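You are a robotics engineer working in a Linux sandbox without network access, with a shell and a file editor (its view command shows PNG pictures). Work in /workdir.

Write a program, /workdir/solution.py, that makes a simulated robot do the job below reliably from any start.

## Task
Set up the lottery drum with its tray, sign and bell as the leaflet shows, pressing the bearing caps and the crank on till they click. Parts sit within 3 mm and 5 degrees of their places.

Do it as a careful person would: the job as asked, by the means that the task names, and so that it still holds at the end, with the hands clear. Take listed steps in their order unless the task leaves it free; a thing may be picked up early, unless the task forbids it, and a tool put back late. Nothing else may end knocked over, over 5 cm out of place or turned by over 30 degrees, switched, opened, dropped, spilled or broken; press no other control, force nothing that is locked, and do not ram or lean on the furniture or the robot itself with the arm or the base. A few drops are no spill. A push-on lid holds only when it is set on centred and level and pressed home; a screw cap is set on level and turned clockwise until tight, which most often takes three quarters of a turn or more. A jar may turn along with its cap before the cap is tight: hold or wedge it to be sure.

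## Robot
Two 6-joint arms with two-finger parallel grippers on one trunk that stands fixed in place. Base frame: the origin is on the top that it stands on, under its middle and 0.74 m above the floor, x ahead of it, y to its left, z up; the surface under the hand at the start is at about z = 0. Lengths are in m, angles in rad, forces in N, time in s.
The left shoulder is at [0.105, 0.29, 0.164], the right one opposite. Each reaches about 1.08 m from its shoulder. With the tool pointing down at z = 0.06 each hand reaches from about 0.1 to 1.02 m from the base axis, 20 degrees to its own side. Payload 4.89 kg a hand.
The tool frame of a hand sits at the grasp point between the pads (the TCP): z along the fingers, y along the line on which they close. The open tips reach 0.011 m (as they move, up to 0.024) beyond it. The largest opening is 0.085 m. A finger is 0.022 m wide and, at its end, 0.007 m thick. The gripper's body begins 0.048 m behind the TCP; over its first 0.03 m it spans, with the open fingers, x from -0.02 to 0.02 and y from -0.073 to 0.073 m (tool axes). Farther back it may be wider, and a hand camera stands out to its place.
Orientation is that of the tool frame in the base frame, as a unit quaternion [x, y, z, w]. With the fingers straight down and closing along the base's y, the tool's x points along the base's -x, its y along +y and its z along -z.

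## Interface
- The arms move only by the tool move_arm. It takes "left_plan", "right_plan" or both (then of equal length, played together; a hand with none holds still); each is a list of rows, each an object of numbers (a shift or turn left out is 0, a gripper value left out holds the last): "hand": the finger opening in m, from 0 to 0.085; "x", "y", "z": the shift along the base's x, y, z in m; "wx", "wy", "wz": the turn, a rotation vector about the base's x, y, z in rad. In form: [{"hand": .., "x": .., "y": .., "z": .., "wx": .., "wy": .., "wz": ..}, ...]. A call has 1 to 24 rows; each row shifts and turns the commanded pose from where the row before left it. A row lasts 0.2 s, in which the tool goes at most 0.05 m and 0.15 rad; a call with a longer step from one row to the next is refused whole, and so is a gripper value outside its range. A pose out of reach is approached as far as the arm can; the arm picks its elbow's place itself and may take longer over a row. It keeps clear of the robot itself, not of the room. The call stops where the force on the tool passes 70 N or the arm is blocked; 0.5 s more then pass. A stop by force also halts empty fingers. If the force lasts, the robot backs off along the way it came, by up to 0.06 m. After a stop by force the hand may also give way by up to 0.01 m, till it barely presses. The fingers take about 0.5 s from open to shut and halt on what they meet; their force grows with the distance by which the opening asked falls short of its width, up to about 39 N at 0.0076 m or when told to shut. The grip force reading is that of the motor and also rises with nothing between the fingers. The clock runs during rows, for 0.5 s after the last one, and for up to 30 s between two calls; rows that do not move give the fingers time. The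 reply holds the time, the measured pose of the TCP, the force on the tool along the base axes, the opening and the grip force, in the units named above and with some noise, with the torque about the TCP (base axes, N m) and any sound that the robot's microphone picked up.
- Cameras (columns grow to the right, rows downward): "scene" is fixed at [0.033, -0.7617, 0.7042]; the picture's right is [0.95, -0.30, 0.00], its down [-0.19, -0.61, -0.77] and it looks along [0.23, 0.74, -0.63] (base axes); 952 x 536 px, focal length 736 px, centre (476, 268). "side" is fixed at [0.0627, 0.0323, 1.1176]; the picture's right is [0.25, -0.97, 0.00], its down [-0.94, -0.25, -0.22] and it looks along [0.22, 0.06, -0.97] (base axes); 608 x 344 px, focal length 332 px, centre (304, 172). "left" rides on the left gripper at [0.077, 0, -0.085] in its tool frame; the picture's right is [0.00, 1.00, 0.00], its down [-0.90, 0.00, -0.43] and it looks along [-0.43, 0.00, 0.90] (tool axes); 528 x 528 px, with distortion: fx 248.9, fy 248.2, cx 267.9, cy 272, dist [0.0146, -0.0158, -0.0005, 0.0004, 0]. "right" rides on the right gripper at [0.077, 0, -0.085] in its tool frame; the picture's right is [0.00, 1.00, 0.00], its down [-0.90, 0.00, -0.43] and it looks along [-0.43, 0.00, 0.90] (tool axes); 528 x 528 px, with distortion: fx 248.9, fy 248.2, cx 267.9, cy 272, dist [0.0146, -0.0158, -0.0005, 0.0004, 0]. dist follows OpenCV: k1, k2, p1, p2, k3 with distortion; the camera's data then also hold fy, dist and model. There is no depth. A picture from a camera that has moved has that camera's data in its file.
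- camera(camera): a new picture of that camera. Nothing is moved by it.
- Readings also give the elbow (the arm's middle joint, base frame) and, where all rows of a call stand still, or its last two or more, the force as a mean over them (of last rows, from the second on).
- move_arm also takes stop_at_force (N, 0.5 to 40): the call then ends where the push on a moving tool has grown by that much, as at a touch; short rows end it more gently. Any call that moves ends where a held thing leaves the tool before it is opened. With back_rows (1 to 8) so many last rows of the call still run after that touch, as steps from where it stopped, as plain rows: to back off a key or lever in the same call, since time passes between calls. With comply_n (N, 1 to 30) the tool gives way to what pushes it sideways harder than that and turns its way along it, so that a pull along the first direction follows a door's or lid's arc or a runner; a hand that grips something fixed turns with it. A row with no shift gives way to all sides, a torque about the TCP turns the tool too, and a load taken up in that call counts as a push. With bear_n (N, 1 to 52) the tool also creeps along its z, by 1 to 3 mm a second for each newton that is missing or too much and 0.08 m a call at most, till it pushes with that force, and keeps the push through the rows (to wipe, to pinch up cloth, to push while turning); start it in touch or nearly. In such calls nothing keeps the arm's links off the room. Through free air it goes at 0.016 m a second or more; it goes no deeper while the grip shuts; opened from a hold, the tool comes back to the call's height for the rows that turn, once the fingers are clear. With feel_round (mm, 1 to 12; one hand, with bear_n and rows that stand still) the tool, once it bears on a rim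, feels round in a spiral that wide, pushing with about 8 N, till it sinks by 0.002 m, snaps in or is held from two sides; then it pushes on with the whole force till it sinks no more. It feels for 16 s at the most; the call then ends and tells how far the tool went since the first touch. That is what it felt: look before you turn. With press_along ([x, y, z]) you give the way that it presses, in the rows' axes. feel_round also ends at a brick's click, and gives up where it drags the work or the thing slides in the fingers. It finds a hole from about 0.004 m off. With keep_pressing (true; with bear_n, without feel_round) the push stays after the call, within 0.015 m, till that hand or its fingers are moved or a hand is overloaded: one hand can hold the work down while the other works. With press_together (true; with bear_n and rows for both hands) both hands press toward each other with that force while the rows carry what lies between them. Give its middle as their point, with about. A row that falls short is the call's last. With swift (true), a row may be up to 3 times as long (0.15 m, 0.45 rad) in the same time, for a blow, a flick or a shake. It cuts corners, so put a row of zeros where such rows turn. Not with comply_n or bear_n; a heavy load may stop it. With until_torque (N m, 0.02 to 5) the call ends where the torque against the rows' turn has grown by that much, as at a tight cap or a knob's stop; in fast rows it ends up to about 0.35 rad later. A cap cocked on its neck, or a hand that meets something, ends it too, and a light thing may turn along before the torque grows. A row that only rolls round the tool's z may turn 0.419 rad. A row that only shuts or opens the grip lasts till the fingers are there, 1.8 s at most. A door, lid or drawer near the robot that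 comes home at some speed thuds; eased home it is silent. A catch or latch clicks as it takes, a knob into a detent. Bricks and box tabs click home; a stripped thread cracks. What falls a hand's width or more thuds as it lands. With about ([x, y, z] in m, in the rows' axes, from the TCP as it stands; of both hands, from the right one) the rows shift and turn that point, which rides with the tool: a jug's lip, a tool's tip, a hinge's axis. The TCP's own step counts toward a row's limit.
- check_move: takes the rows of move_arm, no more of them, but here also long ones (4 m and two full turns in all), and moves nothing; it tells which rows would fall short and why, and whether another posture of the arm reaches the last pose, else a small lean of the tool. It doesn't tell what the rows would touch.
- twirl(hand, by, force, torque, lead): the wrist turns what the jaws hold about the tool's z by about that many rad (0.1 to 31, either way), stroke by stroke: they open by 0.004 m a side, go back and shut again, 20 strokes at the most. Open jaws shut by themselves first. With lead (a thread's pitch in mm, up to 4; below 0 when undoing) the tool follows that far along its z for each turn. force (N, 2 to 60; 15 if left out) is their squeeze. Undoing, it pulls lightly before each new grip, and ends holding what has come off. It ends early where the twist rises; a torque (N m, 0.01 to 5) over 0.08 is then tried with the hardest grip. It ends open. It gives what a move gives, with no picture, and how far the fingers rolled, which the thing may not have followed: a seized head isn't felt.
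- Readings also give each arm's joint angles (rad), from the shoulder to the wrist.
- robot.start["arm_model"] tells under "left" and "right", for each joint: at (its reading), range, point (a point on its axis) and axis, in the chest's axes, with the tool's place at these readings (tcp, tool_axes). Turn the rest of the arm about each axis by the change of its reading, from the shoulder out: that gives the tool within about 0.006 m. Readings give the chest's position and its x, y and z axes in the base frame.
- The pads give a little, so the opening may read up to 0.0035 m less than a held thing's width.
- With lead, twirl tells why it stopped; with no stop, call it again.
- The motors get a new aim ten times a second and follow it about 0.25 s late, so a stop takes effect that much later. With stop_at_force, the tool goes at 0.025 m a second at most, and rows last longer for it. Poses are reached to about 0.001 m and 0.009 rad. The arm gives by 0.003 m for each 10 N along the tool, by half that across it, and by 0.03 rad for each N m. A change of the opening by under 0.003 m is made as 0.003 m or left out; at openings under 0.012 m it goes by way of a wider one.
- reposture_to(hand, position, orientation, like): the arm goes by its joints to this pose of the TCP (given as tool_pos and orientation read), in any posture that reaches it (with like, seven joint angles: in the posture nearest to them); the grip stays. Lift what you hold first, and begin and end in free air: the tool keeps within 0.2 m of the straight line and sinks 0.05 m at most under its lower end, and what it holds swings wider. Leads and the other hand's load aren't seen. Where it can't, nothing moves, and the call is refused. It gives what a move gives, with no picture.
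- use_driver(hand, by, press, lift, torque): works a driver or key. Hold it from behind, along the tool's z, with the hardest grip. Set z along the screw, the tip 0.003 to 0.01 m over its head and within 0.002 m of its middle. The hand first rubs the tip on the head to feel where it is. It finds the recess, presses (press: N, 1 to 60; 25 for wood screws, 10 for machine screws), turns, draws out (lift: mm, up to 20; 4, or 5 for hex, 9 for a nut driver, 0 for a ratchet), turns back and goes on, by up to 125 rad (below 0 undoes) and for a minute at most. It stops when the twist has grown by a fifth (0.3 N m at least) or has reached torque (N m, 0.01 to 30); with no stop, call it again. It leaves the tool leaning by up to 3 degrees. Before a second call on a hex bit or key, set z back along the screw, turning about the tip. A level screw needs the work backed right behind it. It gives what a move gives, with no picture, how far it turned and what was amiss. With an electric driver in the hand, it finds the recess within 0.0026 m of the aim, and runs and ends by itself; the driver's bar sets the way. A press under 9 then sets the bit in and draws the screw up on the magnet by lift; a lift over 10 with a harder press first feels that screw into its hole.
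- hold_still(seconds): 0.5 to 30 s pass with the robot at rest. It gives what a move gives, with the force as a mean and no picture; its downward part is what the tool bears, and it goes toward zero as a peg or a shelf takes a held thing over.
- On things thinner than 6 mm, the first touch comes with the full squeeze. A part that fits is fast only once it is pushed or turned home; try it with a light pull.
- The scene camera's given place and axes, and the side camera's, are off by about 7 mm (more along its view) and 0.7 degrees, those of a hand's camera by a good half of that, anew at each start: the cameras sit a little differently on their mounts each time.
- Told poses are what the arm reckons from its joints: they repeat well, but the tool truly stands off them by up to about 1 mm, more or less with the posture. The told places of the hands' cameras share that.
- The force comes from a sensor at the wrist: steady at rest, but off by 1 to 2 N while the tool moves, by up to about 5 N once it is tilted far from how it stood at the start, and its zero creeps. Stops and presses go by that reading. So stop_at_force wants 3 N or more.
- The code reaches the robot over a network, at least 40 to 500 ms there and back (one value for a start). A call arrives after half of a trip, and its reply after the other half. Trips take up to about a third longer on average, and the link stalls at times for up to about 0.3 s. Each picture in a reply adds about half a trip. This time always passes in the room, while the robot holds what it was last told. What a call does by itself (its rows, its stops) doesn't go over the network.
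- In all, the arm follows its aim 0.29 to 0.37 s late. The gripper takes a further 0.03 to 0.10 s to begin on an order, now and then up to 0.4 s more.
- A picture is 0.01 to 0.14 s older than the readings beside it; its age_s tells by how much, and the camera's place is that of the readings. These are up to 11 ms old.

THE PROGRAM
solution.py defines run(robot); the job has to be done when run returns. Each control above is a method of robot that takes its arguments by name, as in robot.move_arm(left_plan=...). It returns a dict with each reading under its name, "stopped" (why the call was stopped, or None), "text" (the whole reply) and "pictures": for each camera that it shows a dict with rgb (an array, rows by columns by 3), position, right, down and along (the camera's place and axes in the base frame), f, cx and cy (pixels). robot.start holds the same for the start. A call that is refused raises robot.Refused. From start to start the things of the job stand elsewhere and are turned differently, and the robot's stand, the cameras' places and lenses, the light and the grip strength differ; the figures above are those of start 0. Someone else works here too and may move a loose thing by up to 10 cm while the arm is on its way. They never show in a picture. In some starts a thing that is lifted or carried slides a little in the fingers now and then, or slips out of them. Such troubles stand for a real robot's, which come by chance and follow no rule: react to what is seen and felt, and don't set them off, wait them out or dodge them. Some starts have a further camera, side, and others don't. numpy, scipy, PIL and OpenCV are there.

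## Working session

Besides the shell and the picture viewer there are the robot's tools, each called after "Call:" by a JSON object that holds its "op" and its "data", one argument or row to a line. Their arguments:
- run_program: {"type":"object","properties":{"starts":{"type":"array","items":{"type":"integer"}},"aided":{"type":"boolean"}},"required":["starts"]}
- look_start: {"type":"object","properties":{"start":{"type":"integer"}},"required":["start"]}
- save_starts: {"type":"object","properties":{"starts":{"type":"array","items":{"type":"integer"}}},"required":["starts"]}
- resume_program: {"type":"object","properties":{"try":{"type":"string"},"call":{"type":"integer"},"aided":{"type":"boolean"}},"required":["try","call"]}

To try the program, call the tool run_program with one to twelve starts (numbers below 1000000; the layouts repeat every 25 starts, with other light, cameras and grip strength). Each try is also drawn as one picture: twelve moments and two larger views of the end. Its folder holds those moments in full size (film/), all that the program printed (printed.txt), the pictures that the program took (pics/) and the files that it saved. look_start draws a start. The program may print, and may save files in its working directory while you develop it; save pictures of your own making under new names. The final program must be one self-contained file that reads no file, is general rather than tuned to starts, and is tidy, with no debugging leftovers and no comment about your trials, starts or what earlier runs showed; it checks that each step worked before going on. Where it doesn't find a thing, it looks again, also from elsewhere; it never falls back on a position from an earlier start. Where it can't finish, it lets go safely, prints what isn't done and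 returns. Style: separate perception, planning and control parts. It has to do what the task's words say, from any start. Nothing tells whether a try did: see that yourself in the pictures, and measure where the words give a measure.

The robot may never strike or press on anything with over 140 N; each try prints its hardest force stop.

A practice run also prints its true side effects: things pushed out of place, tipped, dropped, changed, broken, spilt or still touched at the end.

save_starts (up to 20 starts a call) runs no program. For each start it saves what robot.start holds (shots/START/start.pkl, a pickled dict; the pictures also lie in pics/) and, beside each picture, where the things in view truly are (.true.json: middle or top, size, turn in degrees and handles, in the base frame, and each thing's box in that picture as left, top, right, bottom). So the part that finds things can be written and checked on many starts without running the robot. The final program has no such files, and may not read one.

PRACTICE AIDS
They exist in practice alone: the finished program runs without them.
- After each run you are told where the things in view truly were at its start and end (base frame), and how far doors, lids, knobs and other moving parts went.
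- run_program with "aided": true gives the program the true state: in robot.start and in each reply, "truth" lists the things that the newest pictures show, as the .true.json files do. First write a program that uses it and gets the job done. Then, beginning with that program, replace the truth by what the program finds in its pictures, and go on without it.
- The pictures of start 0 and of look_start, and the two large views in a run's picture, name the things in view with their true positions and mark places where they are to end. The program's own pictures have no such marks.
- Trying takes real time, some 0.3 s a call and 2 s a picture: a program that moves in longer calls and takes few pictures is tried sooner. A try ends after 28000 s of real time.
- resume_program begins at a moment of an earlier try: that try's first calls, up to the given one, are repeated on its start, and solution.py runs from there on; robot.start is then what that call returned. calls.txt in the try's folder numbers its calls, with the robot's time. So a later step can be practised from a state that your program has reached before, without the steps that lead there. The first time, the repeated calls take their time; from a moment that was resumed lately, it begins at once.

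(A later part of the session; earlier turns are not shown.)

Call:
{"op": "run_program", "data": {
  "starts": [125,126,127,128,129,130,131,132,133,134,135,136],
  "aided": true
}}

```text
start 125: the program ran to its end; ended at 2664 s after 1415 calls; force stops 0; side effects: lottery sign is still touched; picture: runs/023_start125/film.png
truly, at the start (base frame, m): lottery drum base middle [0.409, 0.011, 0.016], turned -82.0 degrees; drum post middle [0.43, 0.295, 0.074], turned 29.0 degrees; drum post middle [0.456, 0.247, 0.074], turned 29.0 degrees; lottery drum middle [0.452, -0.213, 0.069], turned 92.0 degrees; ball tray middle [0.188, -0.053, 0.01], turned 2.0 degrees; hand bell middle [0.348, -0.351, 0.048], turned -112.0 degrees; prize sign middle [0.403, 0.343, 0.06], turned 29.0 degrees; bearing cap middle [0.179, 0.058, 0.011], turned -93.0 degrees; bearing cap middle [0.268, 0.34, 0.011], turned -128.0 degrees; drum crank middle [0.312, -0.241, 0.011], turned -150.0 degrees; lottery drum leaflet middle [0.641, 0.052, 0.133], turned -84.0 degrees; post rack middle [0.43, 0.295, 0.012], turned -61.0 degrees
truly, at the end (base frame, m): lottery drum base middle [0.409, 0.011, 0.016], turned -82.0 degrees; drum post middle [0.449, -0.023, 0.072], turned 8.0 degrees; drum post middle [0.438, 0.056, 0.072], turned 8.0 degrees; lottery drum middle [0.444, 0.008, 0.117], turned 20.0 degrees; ball tray middle [0.335, 0.001, 0.027], turned -81.0 degrees; hand bell middle [0.348, -0.351, 0.048], turned -112.0 degrees; prize sign middle [0.188, -0.05, 0.053], turned -42.0 degrees; bearing cap middle [0.438, 0.056, 0.139], turned -172.0 degrees; bearing cap middle [0.449, -0.023, 0.139], turned -172.0 degrees; drum crank middle [0.452, -0.062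, 0.094], turned -174.0 degrees; lottery drum leaflet middle [0.641, 0.052, 0.133], turned -84.0 degrees; post rack middle [0.433, 0.299, 0.012], turned -56.0 degrees
0 0s drops sign post 1 cap 1
52 108s post 1: the hand lost its hold.
53 110s The post 1 slipped out of the left hand.
186 427s post 1: the fingers met something on the way to it.
377 813s post 1: it did not go into its seat.
549 1142s post 1: it did not go into its seat.
713 1465s post 1: it did not go into its seat.
769 1562s post 2: the post 2 is not where it was.
1017 2006s cap 1: the hand lost its hold.
1018 2007s The cap 1 slipped out of the left hand.
1185 2288s crank: the hand lost its hold.
1186 2289s The crank slipped out of the right hand.
1373 2577s sign: the hand lost its hold.
1374 2578s The sign slipped out of the left hand.
1407 2642s sign: the left hand did not get there (it fell short).
1415 2664s time limit
1415 2664s END 1415 calls 2664s cpu 301 pics 189

start 126: the program ran to its end; ended at 2506 s after 1162 calls; force stops 0; side effects: none; picture: runs/023_start126/film.png
truly, at the start (base frame, m): lottery drum base middle [0.339, -0.017, 0.016], turned 87.0 degrees; drum post middle [0.207, 0.212, 0.074], turned 9.0 degrees; drum post middle [0.216, 0.157, 0.074], turned 9.0 degrees; lottery drum middle [0.42, -0.246, 0.069], turned 89.0 degrees; ball tray middle [0.131, -0.025, 0.01], turned -73.0 degrees; hand bell middle [0.482, -0.374, 0.048], turned -161.0 degrees; prize sign middle [0.198, 0.266, 0.06], turned 9.0 degrees; bearing cap middle [0.126, 0.185, 0.011], turned 83.0 degrees; bearing cap middle [0.465, 0.347, 0.011], turned -43.0 degrees; drum crank middle [0.28, -0.254, 0.011], turned -163.0 degrees; lottery drum leaflet middle [0.59, 0.031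, 0.133], turned -79.0 degrees; post rack middle [0.207, 0.212, 0.012], turned -81.0 degrees
truly, at the end (base frame, m): lottery drum base middle [0.339, -0.017, 0.016], turned 87.0 degrees; drum post middle [0.305, 0.024, 0.072], turned -3.0 degrees; drum post middle [0.302, -0.055, 0.072], turned -3.0 degrees; lottery drum middle [0.304, -0.007, 0.117], turned 177.0 degrees; ball tray middle [0.413, -0.02, 0.027], turned -92.0 degrees; hand bell middle [0.403, -0.105, 0.07], turned -26.0 degrees; prize sign middle [0.295, -0.103, 0.058], turned 87.0 degrees; bearing cap middle [0.305, 0.024, 0.139], turned -2.0 degrees; bearing cap middle [0.302, -0.055, 0.139], turned -2.0 degrees; drum crank middle [0.306, 0.064, 0.094], turned 178.0 degrees; post rack middle [0.207, 0.212, 0.012], turned -81.0 degrees; lottery drum leaflet middle [0.59, 0.031, 0.133], turned -79.0 degrees
0 0s drops sign post 1 cap 2
58 126s post 1: the hand lost its hold.
59 127s The post 1 slipped out of the right hand.
285 550s cap 2: the hand lost its hold.
286 551s The cap 2 slipped out of the right hand.
394 760s crank: the hand lost its hold.
395 761s The crank slipped out of the left hand.
617 1110s crank: the drum is not to be seen on its posts.
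623 1116s crank: the drum is not to be seen on its posts.
629 1122s crank: the drum is not to be seen on its posts.
635 1128s crank: the drum is not to be seen on its posts.
641 1133s crank: the drum is not to be seen on its posts.
647 1139s crank: the drum is not to be seen on its posts.
653 1145s crank: the drum is not to be seen on its posts.
671 1178s sign: the hand lost its hold.
672 1180s The sign slipped out of the right hand.
707 1268s sign: the hand lost its hold.
708 1269s The sign slipped out of the right hand.
899 1701s bell: the hand lost its hold.
900 1702s The bell slipped out of the right hand.
1026 1967s last look: the drum is not to be seen on its posts.
1044 2006s last look: the sign is not to be seen in its place.
1081 2151s last look: the base is not to be found.
1124 2331s last look: the base is not to be found.
1162 2506s time limit
1162 2506s END 1162 calls 2506s cpu 706 pics 236

start 127: the program ran to its end; ended at 1693 s after 900 calls; force stops 0; side effects: none; picture: runs/023_start127/film.png
truly, at the start (base frame, m): lottery drum base middle [0.305, 0.073, 0.016], turned -91.0 degrees; drum post middle [0.402, 0.34, 0.074], turned 2.0 degrees; drum post middle [0.404, 0.285, 0.074], turned 2.0 degrees; lottery drum middle [0.458, -0.193, 0.069], turned 109.0 degrees; ball tray middle [0.066, 0.222, 0.01], turned -83.0 degrees; hand bell middle [0.112, -0.193, 0.048], turned 151.0 degrees; prize sign middle [0.4, 0.395, 0.06], turned 2.0 degrees; bearing cap middle [0.194, 0.342, 0.011], turned -29.0 degrees; bearing cap middle [0.299, 0.456, 0.011], turned -152.0 degrees; drum crank middle [0.224, -0.183, 0.011], turned 161.0 degrees; post rack middle [0.402, 0.34, 0.012], turned -88.0 degrees; lottery drum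 leaflet middle [0.623, 0.064, 0.133], turned -80.0 degrees
truly, at the end (base frame, m): lottery drum base middle [0.305, 0.073, 0.016], turned -91.0 degrees; drum post middle [0.34, 0.034, 0.072], turned -1.0 degrees; drum post middle [0.341, 0.112, 0.072], turned -1.0 degrees; lottery drum middle [0.34, 0.063, 0.117], turned 1.0 degrees; ball tray middle [0.231, 0.074, 0.027], turned -90.0 degrees; hand bell middle [0.239, 0.158, 0.07], turned -166.0 degrees; prize sign middle [0.349, 0.161, 0.058], turned 89.0 degrees; bearing cap middle [0.341, 0.112, 0.139], turned -1.0 degrees; bearing cap middle [0.34, 0.034, 0.139], turned -1.0 degrees; drum crank middle [0.339, -0.008, 0.094], turned 176.0 degrees
0 0s drops sign post 1 cap 1
53 108s post 1: the hand lost its hold.
54 109s The post 1 slipped out of the left hand.
211 384s cap 1: the hand lost its hold.
212 386s The cap 1 slipped out of the left hand.
270 516s cap 1: there is no free way for the right hand.
273 526s cap 1: the cap 2 had been moved.
290 567s cap 1: the right hand did not get there (it fell short).
649 1211s sign: the hand lost its hold.
650 1212s The sign slipped out of the left hand.
900 1693s The lottery drum is set up.
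900 1693s END 900 calls 1693s cpu 273 pics 156

start 128: the program ran to its end; ended at 2491 s after 1099 calls; force stops 0; side effects: none; picture: runs/023_start128/film.png
truly, at the start (base frame, m): lottery drum base middle [0.241, -0.046, 0.016], turned 176.0 degrees; drum post middle [0.262, 0.197, 0.074], turned 24.0 degrees; drum post middle [0.285, 0.147, 0.074], turned 24.0 degrees; lottery drum middle [0.36, -0.255, 0.069], turned 96.0 degrees; ball tray middle [0.233, 0.409, 0.01], turned 75.0 degrees; hand bell middle [0.192, -0.357, 0.048], turned 100.0 degrees; prize sign middle [0.24, 0.248, 0.06], turned 24.0 degrees; bearing cap middle [0.139, 0.244, 0.011], turned 124.0 degrees; bearing cap middle [0.099, 0.135, 0.011], turned 29.0 degrees; drum crank middle [0.191, -0.238, 0.011], turned -178.0 degrees; lottery drum leaflet middle [0.563, 0.047, 0.133], turned -83.0 degrees; post rack middle [0.262, 0.197, 0.012], turned -66.0 degrees
truly, at the end (base frame, m): lottery drum base middle [0.241, -0.046, 0.016], turned 176.0 degrees; drum post middle [0.199, -0.077, 0.072], turned 85.0 degrees; drum post middle [0.277, -0.084, 0.072], turned 85.0 degrees; lottery drum middle [0.23, -0.079, 0.117], turned -92.0 degrees; ball tray middle [0.246, 0.029, 0.027], turned -5.0 degrees; hand bell middle [0.192, -0.357, 0.048], turned 100.0 degrees; prize sign middle [0.031, 0.207, 0.003], turned -74.0 degrees; bearing cap middle [0.199, -0.077, 0.139], turned -95.0 degrees; bearing cap middle [0.277, -0.084, 0.139], turned -95.0 degrees; drum crank middle [0.159, -0.074, 0.094], turned -93.0 degrees; post rack middle [0.262, 0.197, 0.012], turned -66.0 degrees; lottery drum leaflet middle [0.563, 0.047, 0.133], turned -83.0 degrees
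0 0s drops sign bell cap 2
276 566s tray: it did not go into its seat.
549 1110s cap 2: the hand lost its hold.
550 1112s The cap 2 slipped out of the right hand.
943 2059s sign: the hand lost its hold.
944 2060s The sign slipped out of the left hand.
988 2169s sign: no hand can take it to its place.
1013 2255s sign: the sign is not where it was.
1099 2490s time limit
1099 2490s END 1099 calls 2490s cpu 590 pics 151

start 129: the program ran to its end; ended at 1434 s after 738 calls; force stops 0; side effects: none; picture: runs/023_start129/film.png
truly, at the start (base frame, m): lottery drum base middle [0.374, -0.001, 0.016], turned -77.0 degrees; drum post middle [0.276, 0.271, 0.074], turned 41.0 degrees; drum post middle [0.312, 0.229, 0.074], turned 41.0 degrees; lottery drum middle [0.435, -0.234, 0.069], turned 106.0 degrees; ball tray middle [0.094, 0.039, 0.01], turned 93.0 degrees; hand bell middle [0.236, -0.356, 0.048], turned -141.0 degrees; prize sign middle [0.24, 0.313, 0.06], turned 41.0 degrees; bearing cap middle [0.063, 0.156, 0.011], turned 77.0 degrees; bearing cap middle [0.228, -0.052, 0.011], turned -16.0 degrees; drum crank middle [0.198, -0.197, 0.011], turned 175.0 degrees; lottery drum leaflet middle [0.611, 0.039, 0.133], turned -83.0 degrees; post rack middle [0.276, 0.271, 0.012], turned -49.0 degrees
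truly, at the end (base frame, m): lottery drum base middle [0.374, -0.001, 0.016], turned -77.0 degrees; drum post middle [0.418, -0.031, 0.072], turned 13.0 degrees; drum post middle [0.4, 0.045, 0.072], turned 13.0 degrees; lottery drum middle [0.411, -0.003, 0.117], turned 13.0 degrees; ball tray middle [0.302, -0.018, 0.027], turned 103.0 degrees; hand bell middle [0.289, 0.066, 0.07], turned -94.0 degrees; prize sign middle [0.391, 0.093, 0.058], turned 103.0 degrees; bearing cap middle [0.4, 0.045, 0.139], turned -167.0 degrees; bearing cap middle [0.418, -0.031, 0.139], turned 13.0 degrees; drum crank middle [0.426, -0.072, 0.094], turned -170.0 degrees
0 0s drops sign post 2 cap 1
82 182s post 2: the hand lost its hold.
83 183s The post 2 slipped out of the left hand.
305 618s cap 1: the hand lost its hold.
306 619s The cap 1 slipped out of the right hand.
614 1189s sign: the hand lost its hold.
615 1190s The sign slipped out of the right hand.
738 1434s The lottery drum is set up.
738 1434s END 738 calls 1434s cpu 183 pics 133

start 130: the program ran to its end; ended at 2487 s after 1046 calls; force stops 0; side effects: none; picture: runs/023_start130/film.png
truly, at the start (base frame, m): lottery drum base middle [0.402, 0.223, 0.016], turned -97.0 degrees; drum post middle [0.51, 0.447, 0.074], turned -4.0 degrees; drum post middle [0.506, 0.392, 0.074], turned -4.0 degrees; lottery drum middle [0.383, -0.019, 0.069], turned 67.0 degrees; ball tray middle [0.502, 0.624, 0.01], turned 14.0 degrees; hand bell middle [0.123, 0.05, 0.048], turned 38.0 degrees; prize sign middle [0.514, 0.501, 0.06], turned -4.0 degrees; bearing cap middle [0.383, 0.49, 0.011], turned -111.0 degrees; bearing cap middle [0.268, 0.39, 0.011], turned -68.0 degrees; drum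 crank middle [0.185, 0.172, 0.011], turned -161.0 degrees; lottery drum leaflet middle [0.637, 0.197, 0.133], turned -98.0 degrees
truly, at the end (base frame, m): lottery drum base middle [0.403, 0.224, 0.016], turned -97.0 degrees; drum post middle [0.433, 0.181, 0.072], turned -7.0 degrees; drum post middle [0.441, 0.259, 0.072], turned -7.0 degrees; lottery drum middle [0.436, 0.21, 0.117], turned 20.0 degrees; ball tray middle [0.329, 0.231, 0.027], turned 83.0 degrees; hand bell middle [0.123, 0.05, 0.048], turned 38.0 degrees; prize sign middle [0.514, 0.501, 0.06], turned -4.0 degrees; bearing cap middle [0.442, 0.259, 0.139], turned -6.0 degrees; bearing cap middle [0.433, 0.18, 0.139], turned 173.0 degrees; drum crank middle [0.428, 0.139, 0.094], turned -4.0 degrees; post rack middle [0.51, 0.446, 0.012], turned -94.0 degrees; lottery drum leaflet middle [0.643, 0.198, 0.133], turned -96.0 degrees
0 0s drops sign bell drum
106 224s tray: the fingers met something on the way to it.
208 408s drum: the hand lost its hold.
209 409s The drum slipped out of the right hand.
375 904s drum: the drum is not to be found.
434 1144s drum: the drum is not to be found.
550 1435s cap 1: the hand lost its hold.
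551 1437s The cap 1 slipped out of the left hand.
731 1794s crank: the hand lost its hold.
732 1796s The crank slipped out of the right hand.
1046 2487s time limit
1046 2487s END 1046 calls 2487s cpu 802 pics 223

start 131: the program ran to its end; ended at 2587 s after 1425 calls; force stops 0; side effects: lottery cap is still touched; picture: runs/023_start131/film.png
truly, at the start (base frame, m): lottery drum base middle [0.252, -0.02, 0.016], turned -168.0 degrees; drum post middle [0.422, 0.237, 0.074], turned 0.0 degrees; drum post middle [0.423, 0.182, 0.074], turned 0.0 degrees; lottery drum middle [0.43, -0.29, 0.069], turned 69.0 degrees; ball tray middle [0.239, 0.207, 0.01], turned -46.0 degrees; hand bell middle [0.215, -0.327, 0.048], turned -111.0 degrees; prize sign middle [0.422, 0.292, 0.06], turned 0.0 degrees; bearing cap middle [0.554, 0.305, 0.011], turned 91.0 degrees; bearing cap middle [0.327, 0.205, 0.011], turned -97.0 degrees; drum crank middle [0.219, -0.233, 0.011], turned -158.0 degrees; lottery drum leaflet middle [0.595, 0.001, 0.133], turned -91.0 degrees; post rack middle [0.422, 0.237, 0.012], turned -90.0 degrees
truly, at the end (base frame, m): lottery drum base middle [0.252, -0.02, 0.016], turned -168.0 degrees; drum post middle [0.221, -0.063, 0.072], turned -78.0 degrees; drum post middle [0.297, -0.046, 0.072], turned -78.0 degrees; lottery drum middle [0.251, -0.056, 0.117], turned -77.0 degrees; ball tray middle [0.237, 0.052, 0.027], turned 12.0 degrees; hand bell middle [0.215, -0.327, 0.048], turned -111.0 degrees; prize sign middle [0.422, 0.292, 0.06], turned 0.0 degrees; bearing cap middle [0.297, -0.046, 0.139], turned -78.0 degrees; bearing cap middle [0.221, -0.061, 0.161], turned 102.0 degrees; drum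 crank middle [0.219, -0.233, 0.011], turned -158.0 degrees; lottery drum leaflet middle [0.595, 0.001, 0.133], turned -91.0 degrees; post rack middle [0.422, 0.237, 0.012], turned -90.0 degrees
0 0s drops sign post 1 cap 2
57 116s post 1: the hand lost its hold.
58 117s The post 1 slipped out of the left hand.
268 502s cap 2: the hand lost its hold.
269 503s The cap 2 slipped out of the left hand.
524 998s cap 2: it did not go into its seat.
711 1330s cap 2: it did not go into its seat.
867 1606s cap 2: it did not go into its seat.
1032 1892s cap 2: it did not go into its seat.
1223 2240s cap 2: it did not go into its seat.
1392 2534s cap 2: it did not go into its seat.
1425 2587s time limit
1425 2587s END 1425 calls 2587s cpu 122 pics 92

start 132: the program ran to its end; ended at 2242 s after 1226 calls; force stops 0; side effects: none; picture: runs/023_start132/film.png
truly, at the start (base frame, m): lottery drum base middle [0.282, 0.027, 0.016], turned -82.0 degrees; drum post middle [0.355, 0.308, 0.074], turned 16.0 degrees; drum post middle [0.37, 0.255, 0.074], turned 16.0 degrees; lottery drum middle [0.372, -0.179, 0.069], turned 107.0 degrees; ball tray middle [0.172, 0.24, 0.01], turned -153.0 degrees; hand bell middle [0.155, -0.244, 0.048], turned 30.0 degrees; prize sign middle [0.34, 0.361, 0.06], turned 16.0 degrees; bearing cap middle [0.09, 0.023, 0.011], turned -108.0 degrees; bearing cap middle [0.316, 0.484, 0.011], turned 102.0 degrees; drum crank middle [0.239, -0.15, 0.011], turned -171.0 degrees; post rack middle [0.355, 0.308, 0.012], turned -74.0 degrees; stand shelf middle [0.432, -0.472, 0.021], turned -82.0 degrees; lottery drum leaflet middle [0.557, 0.104, 0.133], turned -81.0 degrees
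truly, at the end (base frame, m): lottery drum base middle [0.282, 0.027, 0.016], turned -82.0 degrees; drum post middle [0.322, -0.007, 0.072], turned 8.0 degrees; drum post middle [0.311, 0.071, 0.072], turned 8.0 degrees; lottery drum middle [0.317, 0.023, 0.117], turned 15.0 degrees; ball tray middle [0.208, 0.017, 0.027], turned -82.0 degrees; hand bell middle [0.203, 0.101, 0.07], turned 69.0 degrees; prize sign middle [0.308, 0.12, 0.058], turned -82.0 degrees; bearing cap middle [0.311, 0.071, 0.139], turned 8.0 degrees; bearing cap middle [0.322, -0.007, 0.139], turned 8.0 degrees; drum crank middle [0.327, -0.048, 0.094], turned -177.0 degrees
0 0s drops sign bell drum
140 266s drum: the hand lost its hold.
141 267s The drum slipped out of the right hand.
328 607s crank: the hand lost its hold.
329 608s The crank slipped out of the right hand.
518 922s sign: the hand lost its hold.
519 923s The sign slipped out of the left hand.
763 1386s sign: it did not go into its seat.
834 1515s bell: the hand lost its hold.
835 1516s The bell slipped out of the right hand.
872 1605s bell: the hand lost its hold.
873 1606s The bell slipped out of the right hand.
1038 1931s last look: the drum is not to be seen on its posts.
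1065 1976s last look: the drum is not to be seen on its posts.
1092 2021s last look: the drum is not to be seen on its posts.
1118 2064s last look: the drum is not to be seen on its posts.
1144 2108s last look: the drum is not to be seen on its posts.
1171 2152s last look: the drum is not to be seen on its posts.
1197 2194s last look: the drum is not to be seen on its posts.
1224 2238s last look: the drum is not to be seen on its posts.
1224 2238s Stopped: gave up on the last look.
1226 2242s The lottery drum is set up.
1226 2242s END 1226 calls 2242s cpu 269 pics 223

start 133: the program ran to its end; ended at 2064 s after 986 calls; force stops 0; side effects: none; picture: runs/023_start133/film.png
truly, at the start (base frame, m): lottery drum base middle [0.284, 0.067, 0.016], turned -159.0 degrees; drum post middle [0.401, 0.326, 0.074], turned 15.0 degrees; drum post middle [0.415, 0.273, 0.074], turned 15.0 degrees; lottery drum middle [0.45, -0.141, 0.069], turned 102.0 degrees; ball tray middle [0.211, 0.327, 0.01], turned -80.0 degrees; hand bell middle [0.299, -0.226, 0.048], turned 45.0 degrees; prize sign middle [0.387, 0.38, 0.06], turned 15.0 degrees; bearing cap middle [0.385, 0.537, 0.011], turned 29.0 degrees; bearing cap middle [0.196, 0.248, 0.011], turned -128.0 degrees; drum crank middle [0.318, -0.131, 0.011], turned -169.0 degrees; lottery drum leaflet middle [0.611, 0.101, 0.133], turned -82.0 degrees; post rack middle [0.401, 0.326, 0.012], turned -75.0 degrees
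truly, at the end (base frame, m): lottery drum base middle [0.284, 0.067, 0.016], turned -159.0 degrees; drum post middle [0.26, 0.02, 0.072], turned -69.0 degrees; drum post middle [0.333, 0.048, 0.072], turned 111.0 degrees; lottery drum middle [0.288, 0.03, 0.117], turned 111.0 degrees; ball tray middle [0.257, 0.136, 0.027], turned -159.0 degrees; hand bell middle [0.34, 0.161, 0.07], turned 70.0 degrees; prize sign middle [0.38, 0.061, 0.058], turned -159.0 degrees; bearing cap middle [0.333, 0.048, 0.139], turned 111.0 degrees; bearing cap middle [0.26, 0.02, 0.139], turned 112.0 degrees; drum crank middle [0.222, 0.005, 0.094], turned 110.0 degrees
0 0s drops sign post 1 drum
55 116s post 1: the hand lost its hold.
56 117s The post 1 slipped out of the left hand.
226 466s drum: the hand lost its hold.
580 1077s sign: the hand lost its hold.
581 1078s The sign slipped out of the left hand.
644 1205s sign: no hand can take it to its place.
791 1563s sign: no hand can take it to its place.
986 2064s The lottery drum is set up.
986 2064s END 986 calls 2064s cpu 398 pics 174

start 134: the program ran to its end; ended at 2514 s after 1011 calls; force stops 0; side effects: none; picture: runs/023_start134/film.png
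truly, at the start (base frame, m): lottery drum base middle [0.203, -0.063, 0.016], turned 73.0 degrees; drum post middle [0.471, 0.065, 0.074], turned -13.0 degrees; drum post middle [0.459, 0.012, 0.074], turned -13.0 degrees; lottery drum middle [0.391, -0.348, 0.069], turned 56.0 degrees; ball tray middle [0.304, 0.354, 0.01], turned 175.0 degrees; hand bell middle [0.155, -0.349, 0.048], turned -175.0 degrees; prize sign middle [0.483, 0.119, 0.06], turned -13.0 degrees; bearing cap middle [0.274, 0.124, 0.011], turned 138.0 degrees; bearing cap middle [0.245, 0.254, 0.011], turned -97.0 degrees; drum crank middle [0.212, -0.274, 0.011], turned -172.0 degrees; lottery drum leaflet middle [0.619, -0.105, 0.133], turned -96.0 degrees; post rack middle [0.471, 0.065, 0.012], turned -103.0 degrees; stand shelf middle [0.364, -0.613, 0.021], turned -96.0 degrees
truly, at the end (base frame, m): lottery drum base middle [0.203, -0.063, 0.016], turned 73.0 degrees; drum post middle [0.181, -0.015, 0.072], turned -17.0 degrees; drum post middle [0.158, -0.09, 0.072], turned -17.0 degrees; lottery drum middle [0.173, -0.044, 0.117], turned -17.0 degrees; ball tray middle [0.274, -0.084, 0.027], turned -107.0 degrees; hand bell middle [0.155, -0.349, 0.048], turned -175.0 degrees; prize sign middle [0.483, 0.119, 0.06], turned -13.0 degrees; bearing cap middle [0.238, 0.017, 0.041], turned -63.0 degrees; bearing cap middle [0.246, 0.255, 0.011], turned -100.0 degrees; drum crank middle [0.212, -0.274, 0.011], turned -172.0 degrees; post rack middle [0.471, 0.066, 0.012], turned -103.0 degrees; lottery drum leaflet middle [0.619, -0.105, 0.133], turned -96.0 degrees
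0 0s drops sign post 1 cap 1
55 113s post 1: the hand lost its hold.
56 114s The post 1 slipped out of the left hand.
218 419s cap 1: the hand lost its hold.
219 420s The cap 1 slipped out of the left hand.
492 1123s cap 1: the cap 1 had been moved.
499 1150s cap 1: the cap 1 is not where it was.
799 1922s cap 1: no hand can take it to its place.
814 1951s cap 1: no hand can take it to its place.
1011 2513s time limit
1011 2513s END 1011 calls 2513s cpu 861 pics 230

start 135: the program ran to its end; ended at 2326 s after 1077 calls; force stops 0; side effects: none; picture: runs/023_start135/film.png
truly, at the start (base frame, m): lottery drum base middle [0.3, -0.004, 0.016], turned -13.0 degrees; drum post middle [0.361, 0.297, 0.074], turned 3.0 degrees; drum post middle [0.365, 0.242, 0.074], turned 3.0 degrees; lottery drum middle [0.411, -0.271, 0.069], turned 110.0 degrees; ball tray middle [0.15, 0.181, 0.01], turned -93.0 degrees; hand bell middle [0.103, -0.228, 0.048], turned 62.0 degrees; prize sign middle [0.358, 0.352, 0.06], turned 3.0 degrees; bearing cap middle [0.058, 0.12, 0.011], turned -55.0 degrees; bearing cap middle [0.25, 0.346, 0.011], turned 162.0 degrees; drum crank middle [0.212, -0.24, 0.011], turned 163.0 degrees; post rack middle [0.361, 0.297, 0.012], turned -87.0 degrees; lottery drum leaflet middle [0.578, -0.029, 0.133], turned -83.0 degrees; stand shelf middle [0.454, -0.527, 0.021], turned -82.0 degrees; stand shelf middle [0.37, -0.539, 0.021], turned -82.0 degrees; shelf rest middle [0.37, -0.539, 0.007], turned -82.0 degrees; stand shelf middle [0.286, -0.55, 0.021], turned -82.0 degrees
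truly, at the end (base frame, m): lottery drum base middle [0.3, -0.004, 0.016], turned -13.0 degrees; drum post middle [0.346, 0.022, 0.072], turned 77.0 degrees; drum post middle [0.269, 0.04, 0.072], turned -103.0 degrees; lottery drum middle [0.316, 0.029, 0.117], turned -114.0 degrees; ball tray middle [0.284, -0.075, 0.027], turned -13.0 degrees; hand bell middle [0.201, -0.052, 0.07], turned 71.0 degrees; prize sign middle [0.224, 0.055, 0.058], turned -13.0 degrees; bearing cap middle [0.346, 0.022, 0.139], turned -103.0 degrees; bearing cap middle [0.269, 0.04, 0.139], turned 78.0 degrees; drum crank middle [0.386, 0.013, 0.094], turned 83.0 degrees
0 0s drops sign post 1 drum
64 146s post 1: the hand lost its hold.
65 147s The post 1 slipped out of the left hand.
101 225s post 1: the hand lost its hold.
102 226s The post 1 slipped out of the right hand.
139 294s post 1: the hand lost its hold.
140 295s The post 1 slipped out of the left hand.
353 717s drum: the hand lost its hold.
354 718s The drum slipped out of the right hand.
429 954s drum: the drum is not to be found.
803 1736s sign: the hand lost its hold.
804 1737s The sign slipped out of the left hand.
972 2135s bell: the hand lost its hold.
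973 2136s The bell slipped out of the left hand.
1077 2326s The lottery drum is set up.
1077 2326s END 1077 calls 2326s cpu 511 pics 202

start 136: the program ran to its end; ended at 1820 s after 853 calls; force stops 1, the hardest at 70 N; side effects: riser shelf tipped; riser shelf was pushed out of place; riser shelf is still touched; picture: runs/023_start136/film.png
truly, at the start (base frame, m): lottery drum base middle [0.33, 0.019, 0.016], turned -179.0 degrees; drum post middle [0.439, 0.311, 0.074], turned 10.0 degrees; drum post middle [0.448, 0.256, 0.074], turned 10.0 degrees; lottery drum middle [0.381, -0.221, 0.069], turned 91.0 degrees; ball tray middle [0.282, 0.227, 0.01], turned 33.0 degrees; hand bell middle [0.211, -0.309, 0.048], turned -23.0 degrees; prize sign middle [0.429, 0.365, 0.06], turned 10.0 degrees; bearing cap middle [0.149, 0.109, 0.011], turned 34.0 degrees; bearing cap middle [0.446, 0.187, 0.011], turned 69.0 degrees; drum crank middle [0.167, -0.146, 0.011], turned -166.0 degrees; lottery drum leaflet middle [0.619, 0.001, 0.133], turned -92.0 degrees; post rack middle [0.439, 0.311, 0.012], turned -80.0 degrees
truly, at the end (base frame, m): lottery drum base middle [0.322, 0.022, 0.016], turned 179.0 degrees; drum post middle [0.282, -0.012, 0.072], turned 89.0 degrees; drum post middle [0.359, -0.013, 0.072], turned 89.0 degrees; lottery drum middle [0.311, -0.012, 0.117], turned -90.0 degrees; ball tray middle [0.324, 0.097, 0.027], turned -1.0 degrees; hand bell middle [0.211, -0.309, 0.048], turned -23.0 degrees; prize sign middle [0.439, -0.152, 0.003], turned -35.0 degrees; bearing cap middle [0.358, -0.013, 0.139], turned -91.0 degrees; bearing cap middle [0.282, -0.012, 0.139], turned -92.0 degrees; drum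 crank middle [0.24, -0.011, 0.094], turned -85.0 degrees; stand shelf middle [0.485, -0.476, 0.403], turned -26.0 degrees
0 0s drops sign bell cap 1
115 243s tray: it is not between the fingers.
231 461s cap 1: the hand lost its hold.
232 463s The cap 1 slipped out of the left hand.
522 1021s sign: the hand lost its hold.
523 1023s The sign slipped out of the left hand.
602 1229s sign: no hand can take it to its place.
646 1362s sign: the fingers did not shut on it.
764 1620s sign: it did not go into its seat.
795 1677s sign: it did not go into its seat.
802 1696s sign: the hand lost its hold.
803 1697s The sign slipped out of the right hand.
839 1789s sign: the right hand was stopped on its way down.
845 1803s sign: the right hand was stopped on its way down.
845 1803s Stopped: gave up on the sign.
853 1820s Not done: sign, bell.
853 1820s END 853 calls 1820s cpu 303 pics 156
```

```bash
cd /workdir && awk '$1>=515' runs/023_start136/trace.txt | grep -av "peck\|looked at\|crept" | cut -c1-230 | head -120
```

```text
 516 1007s    between fingers 0.77
 518 1011s seat left [ 0.42 -0.02  0.02] -180deg
 521 1020s     > {} heard: thud [ 0.3  0.6 -0.2]
 521 1020s   INJECTED DROP sign at 0.99 [ 0.42 -0.01  0.26]
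 522 1021s   ! go_over: the hand lost its hold
 522 1021s  ! seat: the hand lost its hold
 522 1021s PRINT sign: the hand lost its hold.
 523 1023s PRINT The sign slipped out of the left hand.
 523 1023s find sign
 526 1025s    search sign 1 0.60[ 0.48 -0.01  0.03] -0deg 0.43[0.55 0.11 0.01] 76deg 0.44[ 0.48 -0.06  0.03] -87deg 0.43[0.55 0.07 0.03] 155deg
 526 1025s  _closer sign [ 0.48 -0.01  0.03] -0deg
 538 1051s     search sign 3 0.51[ 0.46 -0.01  0.03] 31deg 0.48[ 0.46 -0.08  0.03] 145deg 0.47[ 0.47 -0.01  0.  ] -0deg 0.43[ 0.47 -0.07  0.  ] -180deg
 538 1051s     way up 0.02 -> 0.02
 538 1051s    closer 0.68 [ 0.48 -0.01  0.01] 179deg
 538 1051s   plan_relay None 2.8s
 538 1051s   plan_drag ('left', array([0.01, 0.03, 0.  ])) 2.2s
 538 1051s drag sign
 545 1084s    > {'stop_at_force': 4} stopped: stopped in row 18 (left hand): force [0.8 0.5 0.7]
 547 1088s find sign
 550 1091s    search sign 1 0.72[ 0.47 -0.01  0.  ] -0deg 0.65[ 0.45 -0.07  0.03] 21deg 0.63[0.45 0.01 0.03] 15deg 0.50[ 0.47 -0.08  0.  ] 179deg
 550 1091s  _closer sign [ 0.47 -0.01  0.  ] -0deg
 562 1114s     search sign 3 0.48[0.46 0.03 0.03] 178deg 0.48[ 0.46 -0.06  0.03] -178deg 0.47[ 0.56 -0.14  0.03] 14deg 0.44[ 0.47 -0.    0.  ] -0deg
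 562 1114s     way up -0.01 -> -0.01
 562 1114s    closer 0.59 [ 0.47 -0.01  0.02] -0deg
 562 1114s   plan_relay None 2.7s
 562 1114s   plan_drag ('left', array([-0.  , -0.12,  0.  ])) 2.2s
 562 1114s drag sign
 569 1150s    > {'stop_at_force': 4} stopped: stopped in row 22 (left hand): force [0.5 0.6 1.6]
 572 1158s find sign
 575 1161s    search sign 1 0.70[ 0.48 -0.03  0.  ] 0deg 0.57[ 0.48 -0.1   0.  ] 179deg 0.59[ 0.37 -0.02  0.04] 83deg 0.45[ 0.47 -0.1   0.01] 108deg
 575 1161s  _closer sign [ 0.48 -0.03  0.  ] 0deg
 587 1186s     search sign 3 0.55[ 0.48 -0.03  0.  ] 0deg 0.49[ 0.49 -0.1   0.  ] -180deg 0.32[ 0.52 -0.09  0.  ] -151deg 0.27[ 0.5  -0.08  0.01] 49deg
 587 1186s     way up -0.00 -> -0.00
 587 1186s    closer 0.55 [ 0.48 -0.03  0.  ] 0deg
 587 1186s  _closer sign [ 0.37 -0.02  0.04] 83deg
 602 1229s     search sign 3 0.46[ 0.37 -0.02  0.04] 81deg 0.19[ 0.38 -0.01  0.04] 122deg 0.18[ 0.38 -0.02  0.04] -3deg 0.18[ 0.38 -0.02  0.04] 43deg
 602 1229s     way up 1.00 -> 1.00
 602 1229s    closer 0.56 [ 0.37 -0.02  0.04] 90deg
 602 1229s   plan_relay None 5.0s
 602 1229s   plan_drag None 2.9s
 602 1229s PRINT sign: no hand can take it to its place.
 602 1229s find sign
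 606 1250s    search sign 1 0.99[ 0.28 -0.07  0.04] 160deg 0.98[ 0.27 -0.07  0.04] 151deg 0.72[ 0.48 -0.03  0.  ] 1deg 0.55[ 0.48 -0.1   0.  ] 178deg
 606 1250s  _closer sign [ 0.28 -0.07  0.04] 160deg
 618 1274s     search sign 3 0.46[ 0.29 -0.03  0.04] 82deg 0.44[ 0.29 -0.02  0.04] 90deg 0.29[ 0.29 -0.08  0.05] -35deg 0.26[0.29 0.   0.05] 159deg
 618 1274s    closer 0.46 [ 0.29 -0.03  0.04] 82deg
 618 1274s  _closer sign [ 0.48 -0.03  0.  ] 1deg
 630 1307s     search sign 3 0.68[ 0.48 -0.03  0.  ] 1deg 0.56[ 0.48 -0.1   0.  ] 180deg 0.40[ 0.51 -0.09  0.  ] -151deg 0.36[ 0.5  -0.1   0.03] -13deg
 630 1307s     way up 0.00 -> 0.00
 630 1307s    closer 0.68 [ 0.48 -0.03  0.  ] 1deg
 630 1307s   plan_relay right w50/61 slant 0 cost 3.02 13.0s
 630 1307s pick sign right w50/61 slant 0 cost 3.02
 637 1348s    measured sign [ 0.4 -0.   0.1  0.   0.1 -0. ] [0.67 1.  ]
 643 1356s    between fingers 0.70
 644 1358s    > {} stopped: stopped in row 1 (right hand): the force on the tool passed its limit at 70 N (the readings are from after the stop); the commanded pose is now the measured one | stops so far: 1, the hardest at 70 N [ 
 646 1362s  ! pick: the fingers did not shut on it
 646 1362s PRINT sign: the fingers did not shut on it.
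 646 1362s find sign
 649 1365s    search sign 1 0.58[ 0.48 -0.03  0.  ] 0deg 0.57[ 0.48 -0.07  0.01] 134deg 0.45[ 0.48 -0.1   0.  ] 180deg 0.51[ 0.44 -0.08  0.05] -104deg
 649 1365s  _closer sign [ 0.48 -0.03  0.  ] 0deg
 663 1393s     search sign 3 0.65[ 0.48 -0.03  0.  ] -0deg 0.54[ 0.48 -0.1   0.  ] 180deg 0.29[ 0.48 -0.02  0.01] -1deg 0.25[ 0.48 -0.04  0.01] 125deg
 663 1393s     way up -0.00 -> -0.00
 663 1393s    closer 0.65 [ 0.48 -0.03  0.  ] -0deg
 663 1393s   plan_relay right w50/61 slant 75 cost 5.38 2.7s
 663 1393s pick sign right w50/61 slant 75 cost 5.38
 670 1422s    measured sign [-0.5 -0.   0.5 -0.   0.5  0. ] [0.71 0.99]
 676 1431s    between fingers 0.75
 678 1435s set_down right [ 0.37 -0.2   0.01] 180deg
 682 1446s    slid [ 0.  0. -0.] w 49.9 truth-model (array([-0. , -0.3,  0. ]), 0) 0.3s
 685 1454s    slid [ 0.  0. -0.] w 49.9 truth-model (array([ 0.2, -0.1, -0.3]), 0) 0.6s
 687 1460s    > {'stop_at_force': 4} stopped: stopped in row 11 (right hand): force | stops so far: 1, the hardest at 70 N [-0.6  3.3  3.3]
 689 1463s find sign
 692 1468s    search sign 1 0.87[ 0.37 -0.2   0.01] -179deg 0.72[ 0.22 -0.47  0.  ] 178deg 0.71[ 0.22 -0.41  0.  ] -2deg 0.67[ 0.39 -0.47  0.  ] 178deg
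 692 1468s  _closer sign [ 0.37 -0.2   0.01] -179deg
 704 1493s     search sign 3 0.78[ 0.37 -0.2   0.01] 180deg 0.78[ 0.37 -0.2   0.01] 180deg 0.45[ 0.37 -0.19  0.01] 136deg 0.41[ 0.36 -0.2   0.01] 22deg
 708 1511s     way up 1.00 -> 1.00
 708 1511s    closer 0.78 [ 0.37 -0.2   0.01] 180deg
 708 1511s pick sign right w6/26 slant 0 cost 0.29
 713 1521s    measured sign [-0.2 -0.  -0.   0.   0.   0.8] [0.88 1.  ]
 717 1528s    between fingers 0.89
 719 1531s seat right [ 0.42 -0.02  0.02] 0deg
 723 1542s    slid [0. 0. 0.] w 5.9 truth-model (array([-0. ,  0.1, -0.7]), 0) 0.2s
 726 1551s    slid [0. 0. 0.] w 5.9 truth-model (array([-0.2,  0.6, -0.2]), 0) 0.4s
 726 1551s    measured base [ 2.3 -1.7 -0.   0.  -0.  -1.1] [0.47 0.46]
 726 1551s    truth base [ 6.3 -0.  16. ] yaw 0.1 tilt 0 [0.0, 0.031]
 764 1620s   ! _slide_in: it did not go into its seat
 764 1620s  ! seat: it did not go into its seat
 764 1620s PRINT sign: it did not go into its seat.
 765 1621s seat right [ 0.42 -0.02  0.02] -1deg
 768 1625s    slid [-0.   0.   8.5] w 5.9 truth-model (array([-14.7,   0.2, -15. ]), 17) 0.2s
 771 1634s    slid [-0.   0.   2.5] w 5.9 truth-model (array([-14. ,   0.3, -21.4]), 17) 0.4s
 771 1634s    measured base [-0.6  0.1 -0.   0.  -0.   0. ] [0.44 0.45]
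 771 1634s    truth base [ 6.9 -0.1 16. ] yaw 0.1 tilt 0 [0.0, 0.031]
 772 1637s     > {'stop_at_force': 5} stopped: stopped in row 6 (right hand): force | stops so far: 1, the hardest at 70 N [-0.6  0.4  0.9]
 795 1677s   ! _slide_in: it did not go into its seat
 795 1677s  ! seat: it did not go into its seat
 795 1677s PRINT sign: it did not go into its seat.
 796 1678s set_down right [ 0.37 -0.2   0.01] 45deg
 801 1693s    slid [-0.  0.  9.] w 5.9 truth-model (array([-10.4, -10.5, -14. ]), 16) 0.2s
 802 1696s    > {'stop_at_force': 8} stopped: stopped in row 10 (right hand): the held thing left the tool; the commanded pose is now the measured one | heard: thud | stops so far: 1, the hardest at 70 N [ 0.   0.  -0.2]
 802 1696s  ! set_down: the hand lost its hold
 802 1696s PRINT sign: the hand lost its hold.
 803 1697s PRINT The sign slipped out of the right hand.
 803 1697s find sign
 806 1699s    search sign 1 0.72[ 0.4  -0.4   0.01] 152deg 0.75[ 0.39 -0.47  0.  ] 177deg 0.67[ 0.55 -0.09  0.01] 74deg 0.66[ 0.4  -0.39  0.01] -173deg
 806 1699s  _closer sign [ 0.4  -0.4   0.01] 152deg
 818 1728s     search sign 3 0.56[ 0.4  -0.47  0.  ] 178deg 0.48[ 0.33 -0.4   0.01] 90deg 0.54[ 0.4 -0.4  0. ] -2deg 0.53[ 0.31 -0.4   0.  ] -2deg
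 818 1728s     way up 0.01 -> -0.01
 818 1728s    closer 0.62 [ 0.39 -0.47  0.02] -2deg
 818 1728s   plan_relay right w50/70 slant 45 cost 3.64 2.6s
 818 1728s pick sign right w50/70 slant 45 cost 3.64
 825 1760s    measured sign [ 1.2 -0.2  4.1 -0.2 -1.5 -0. ] [0.52 1.  ]
 831 1768s    between fingers 0.56
 833 1772s set_down right [ 0.37 -0.2   0.01] 45deg
 837 1781s    slid [-14.8   0.   14.9] w 49.3 truth-model 0.3s
 838 1786s    > {'stop_at_force': 8} stopped: stopped in row 20 (right hand): force | stops so far: 1, the hardest at 70 N [0.1 1.5 1. ]
 839 1789s  ! set_down: the right hand was stopped on its way down
 839 1789s PRINT sign: the right hand was stopped on its way down.
 840 1790s set_down right [ 0.37 -0.2   0.01] 90deg
 843 1794s    slid [0. 0. 0.] w 49.3 truth-model 0.3s
```

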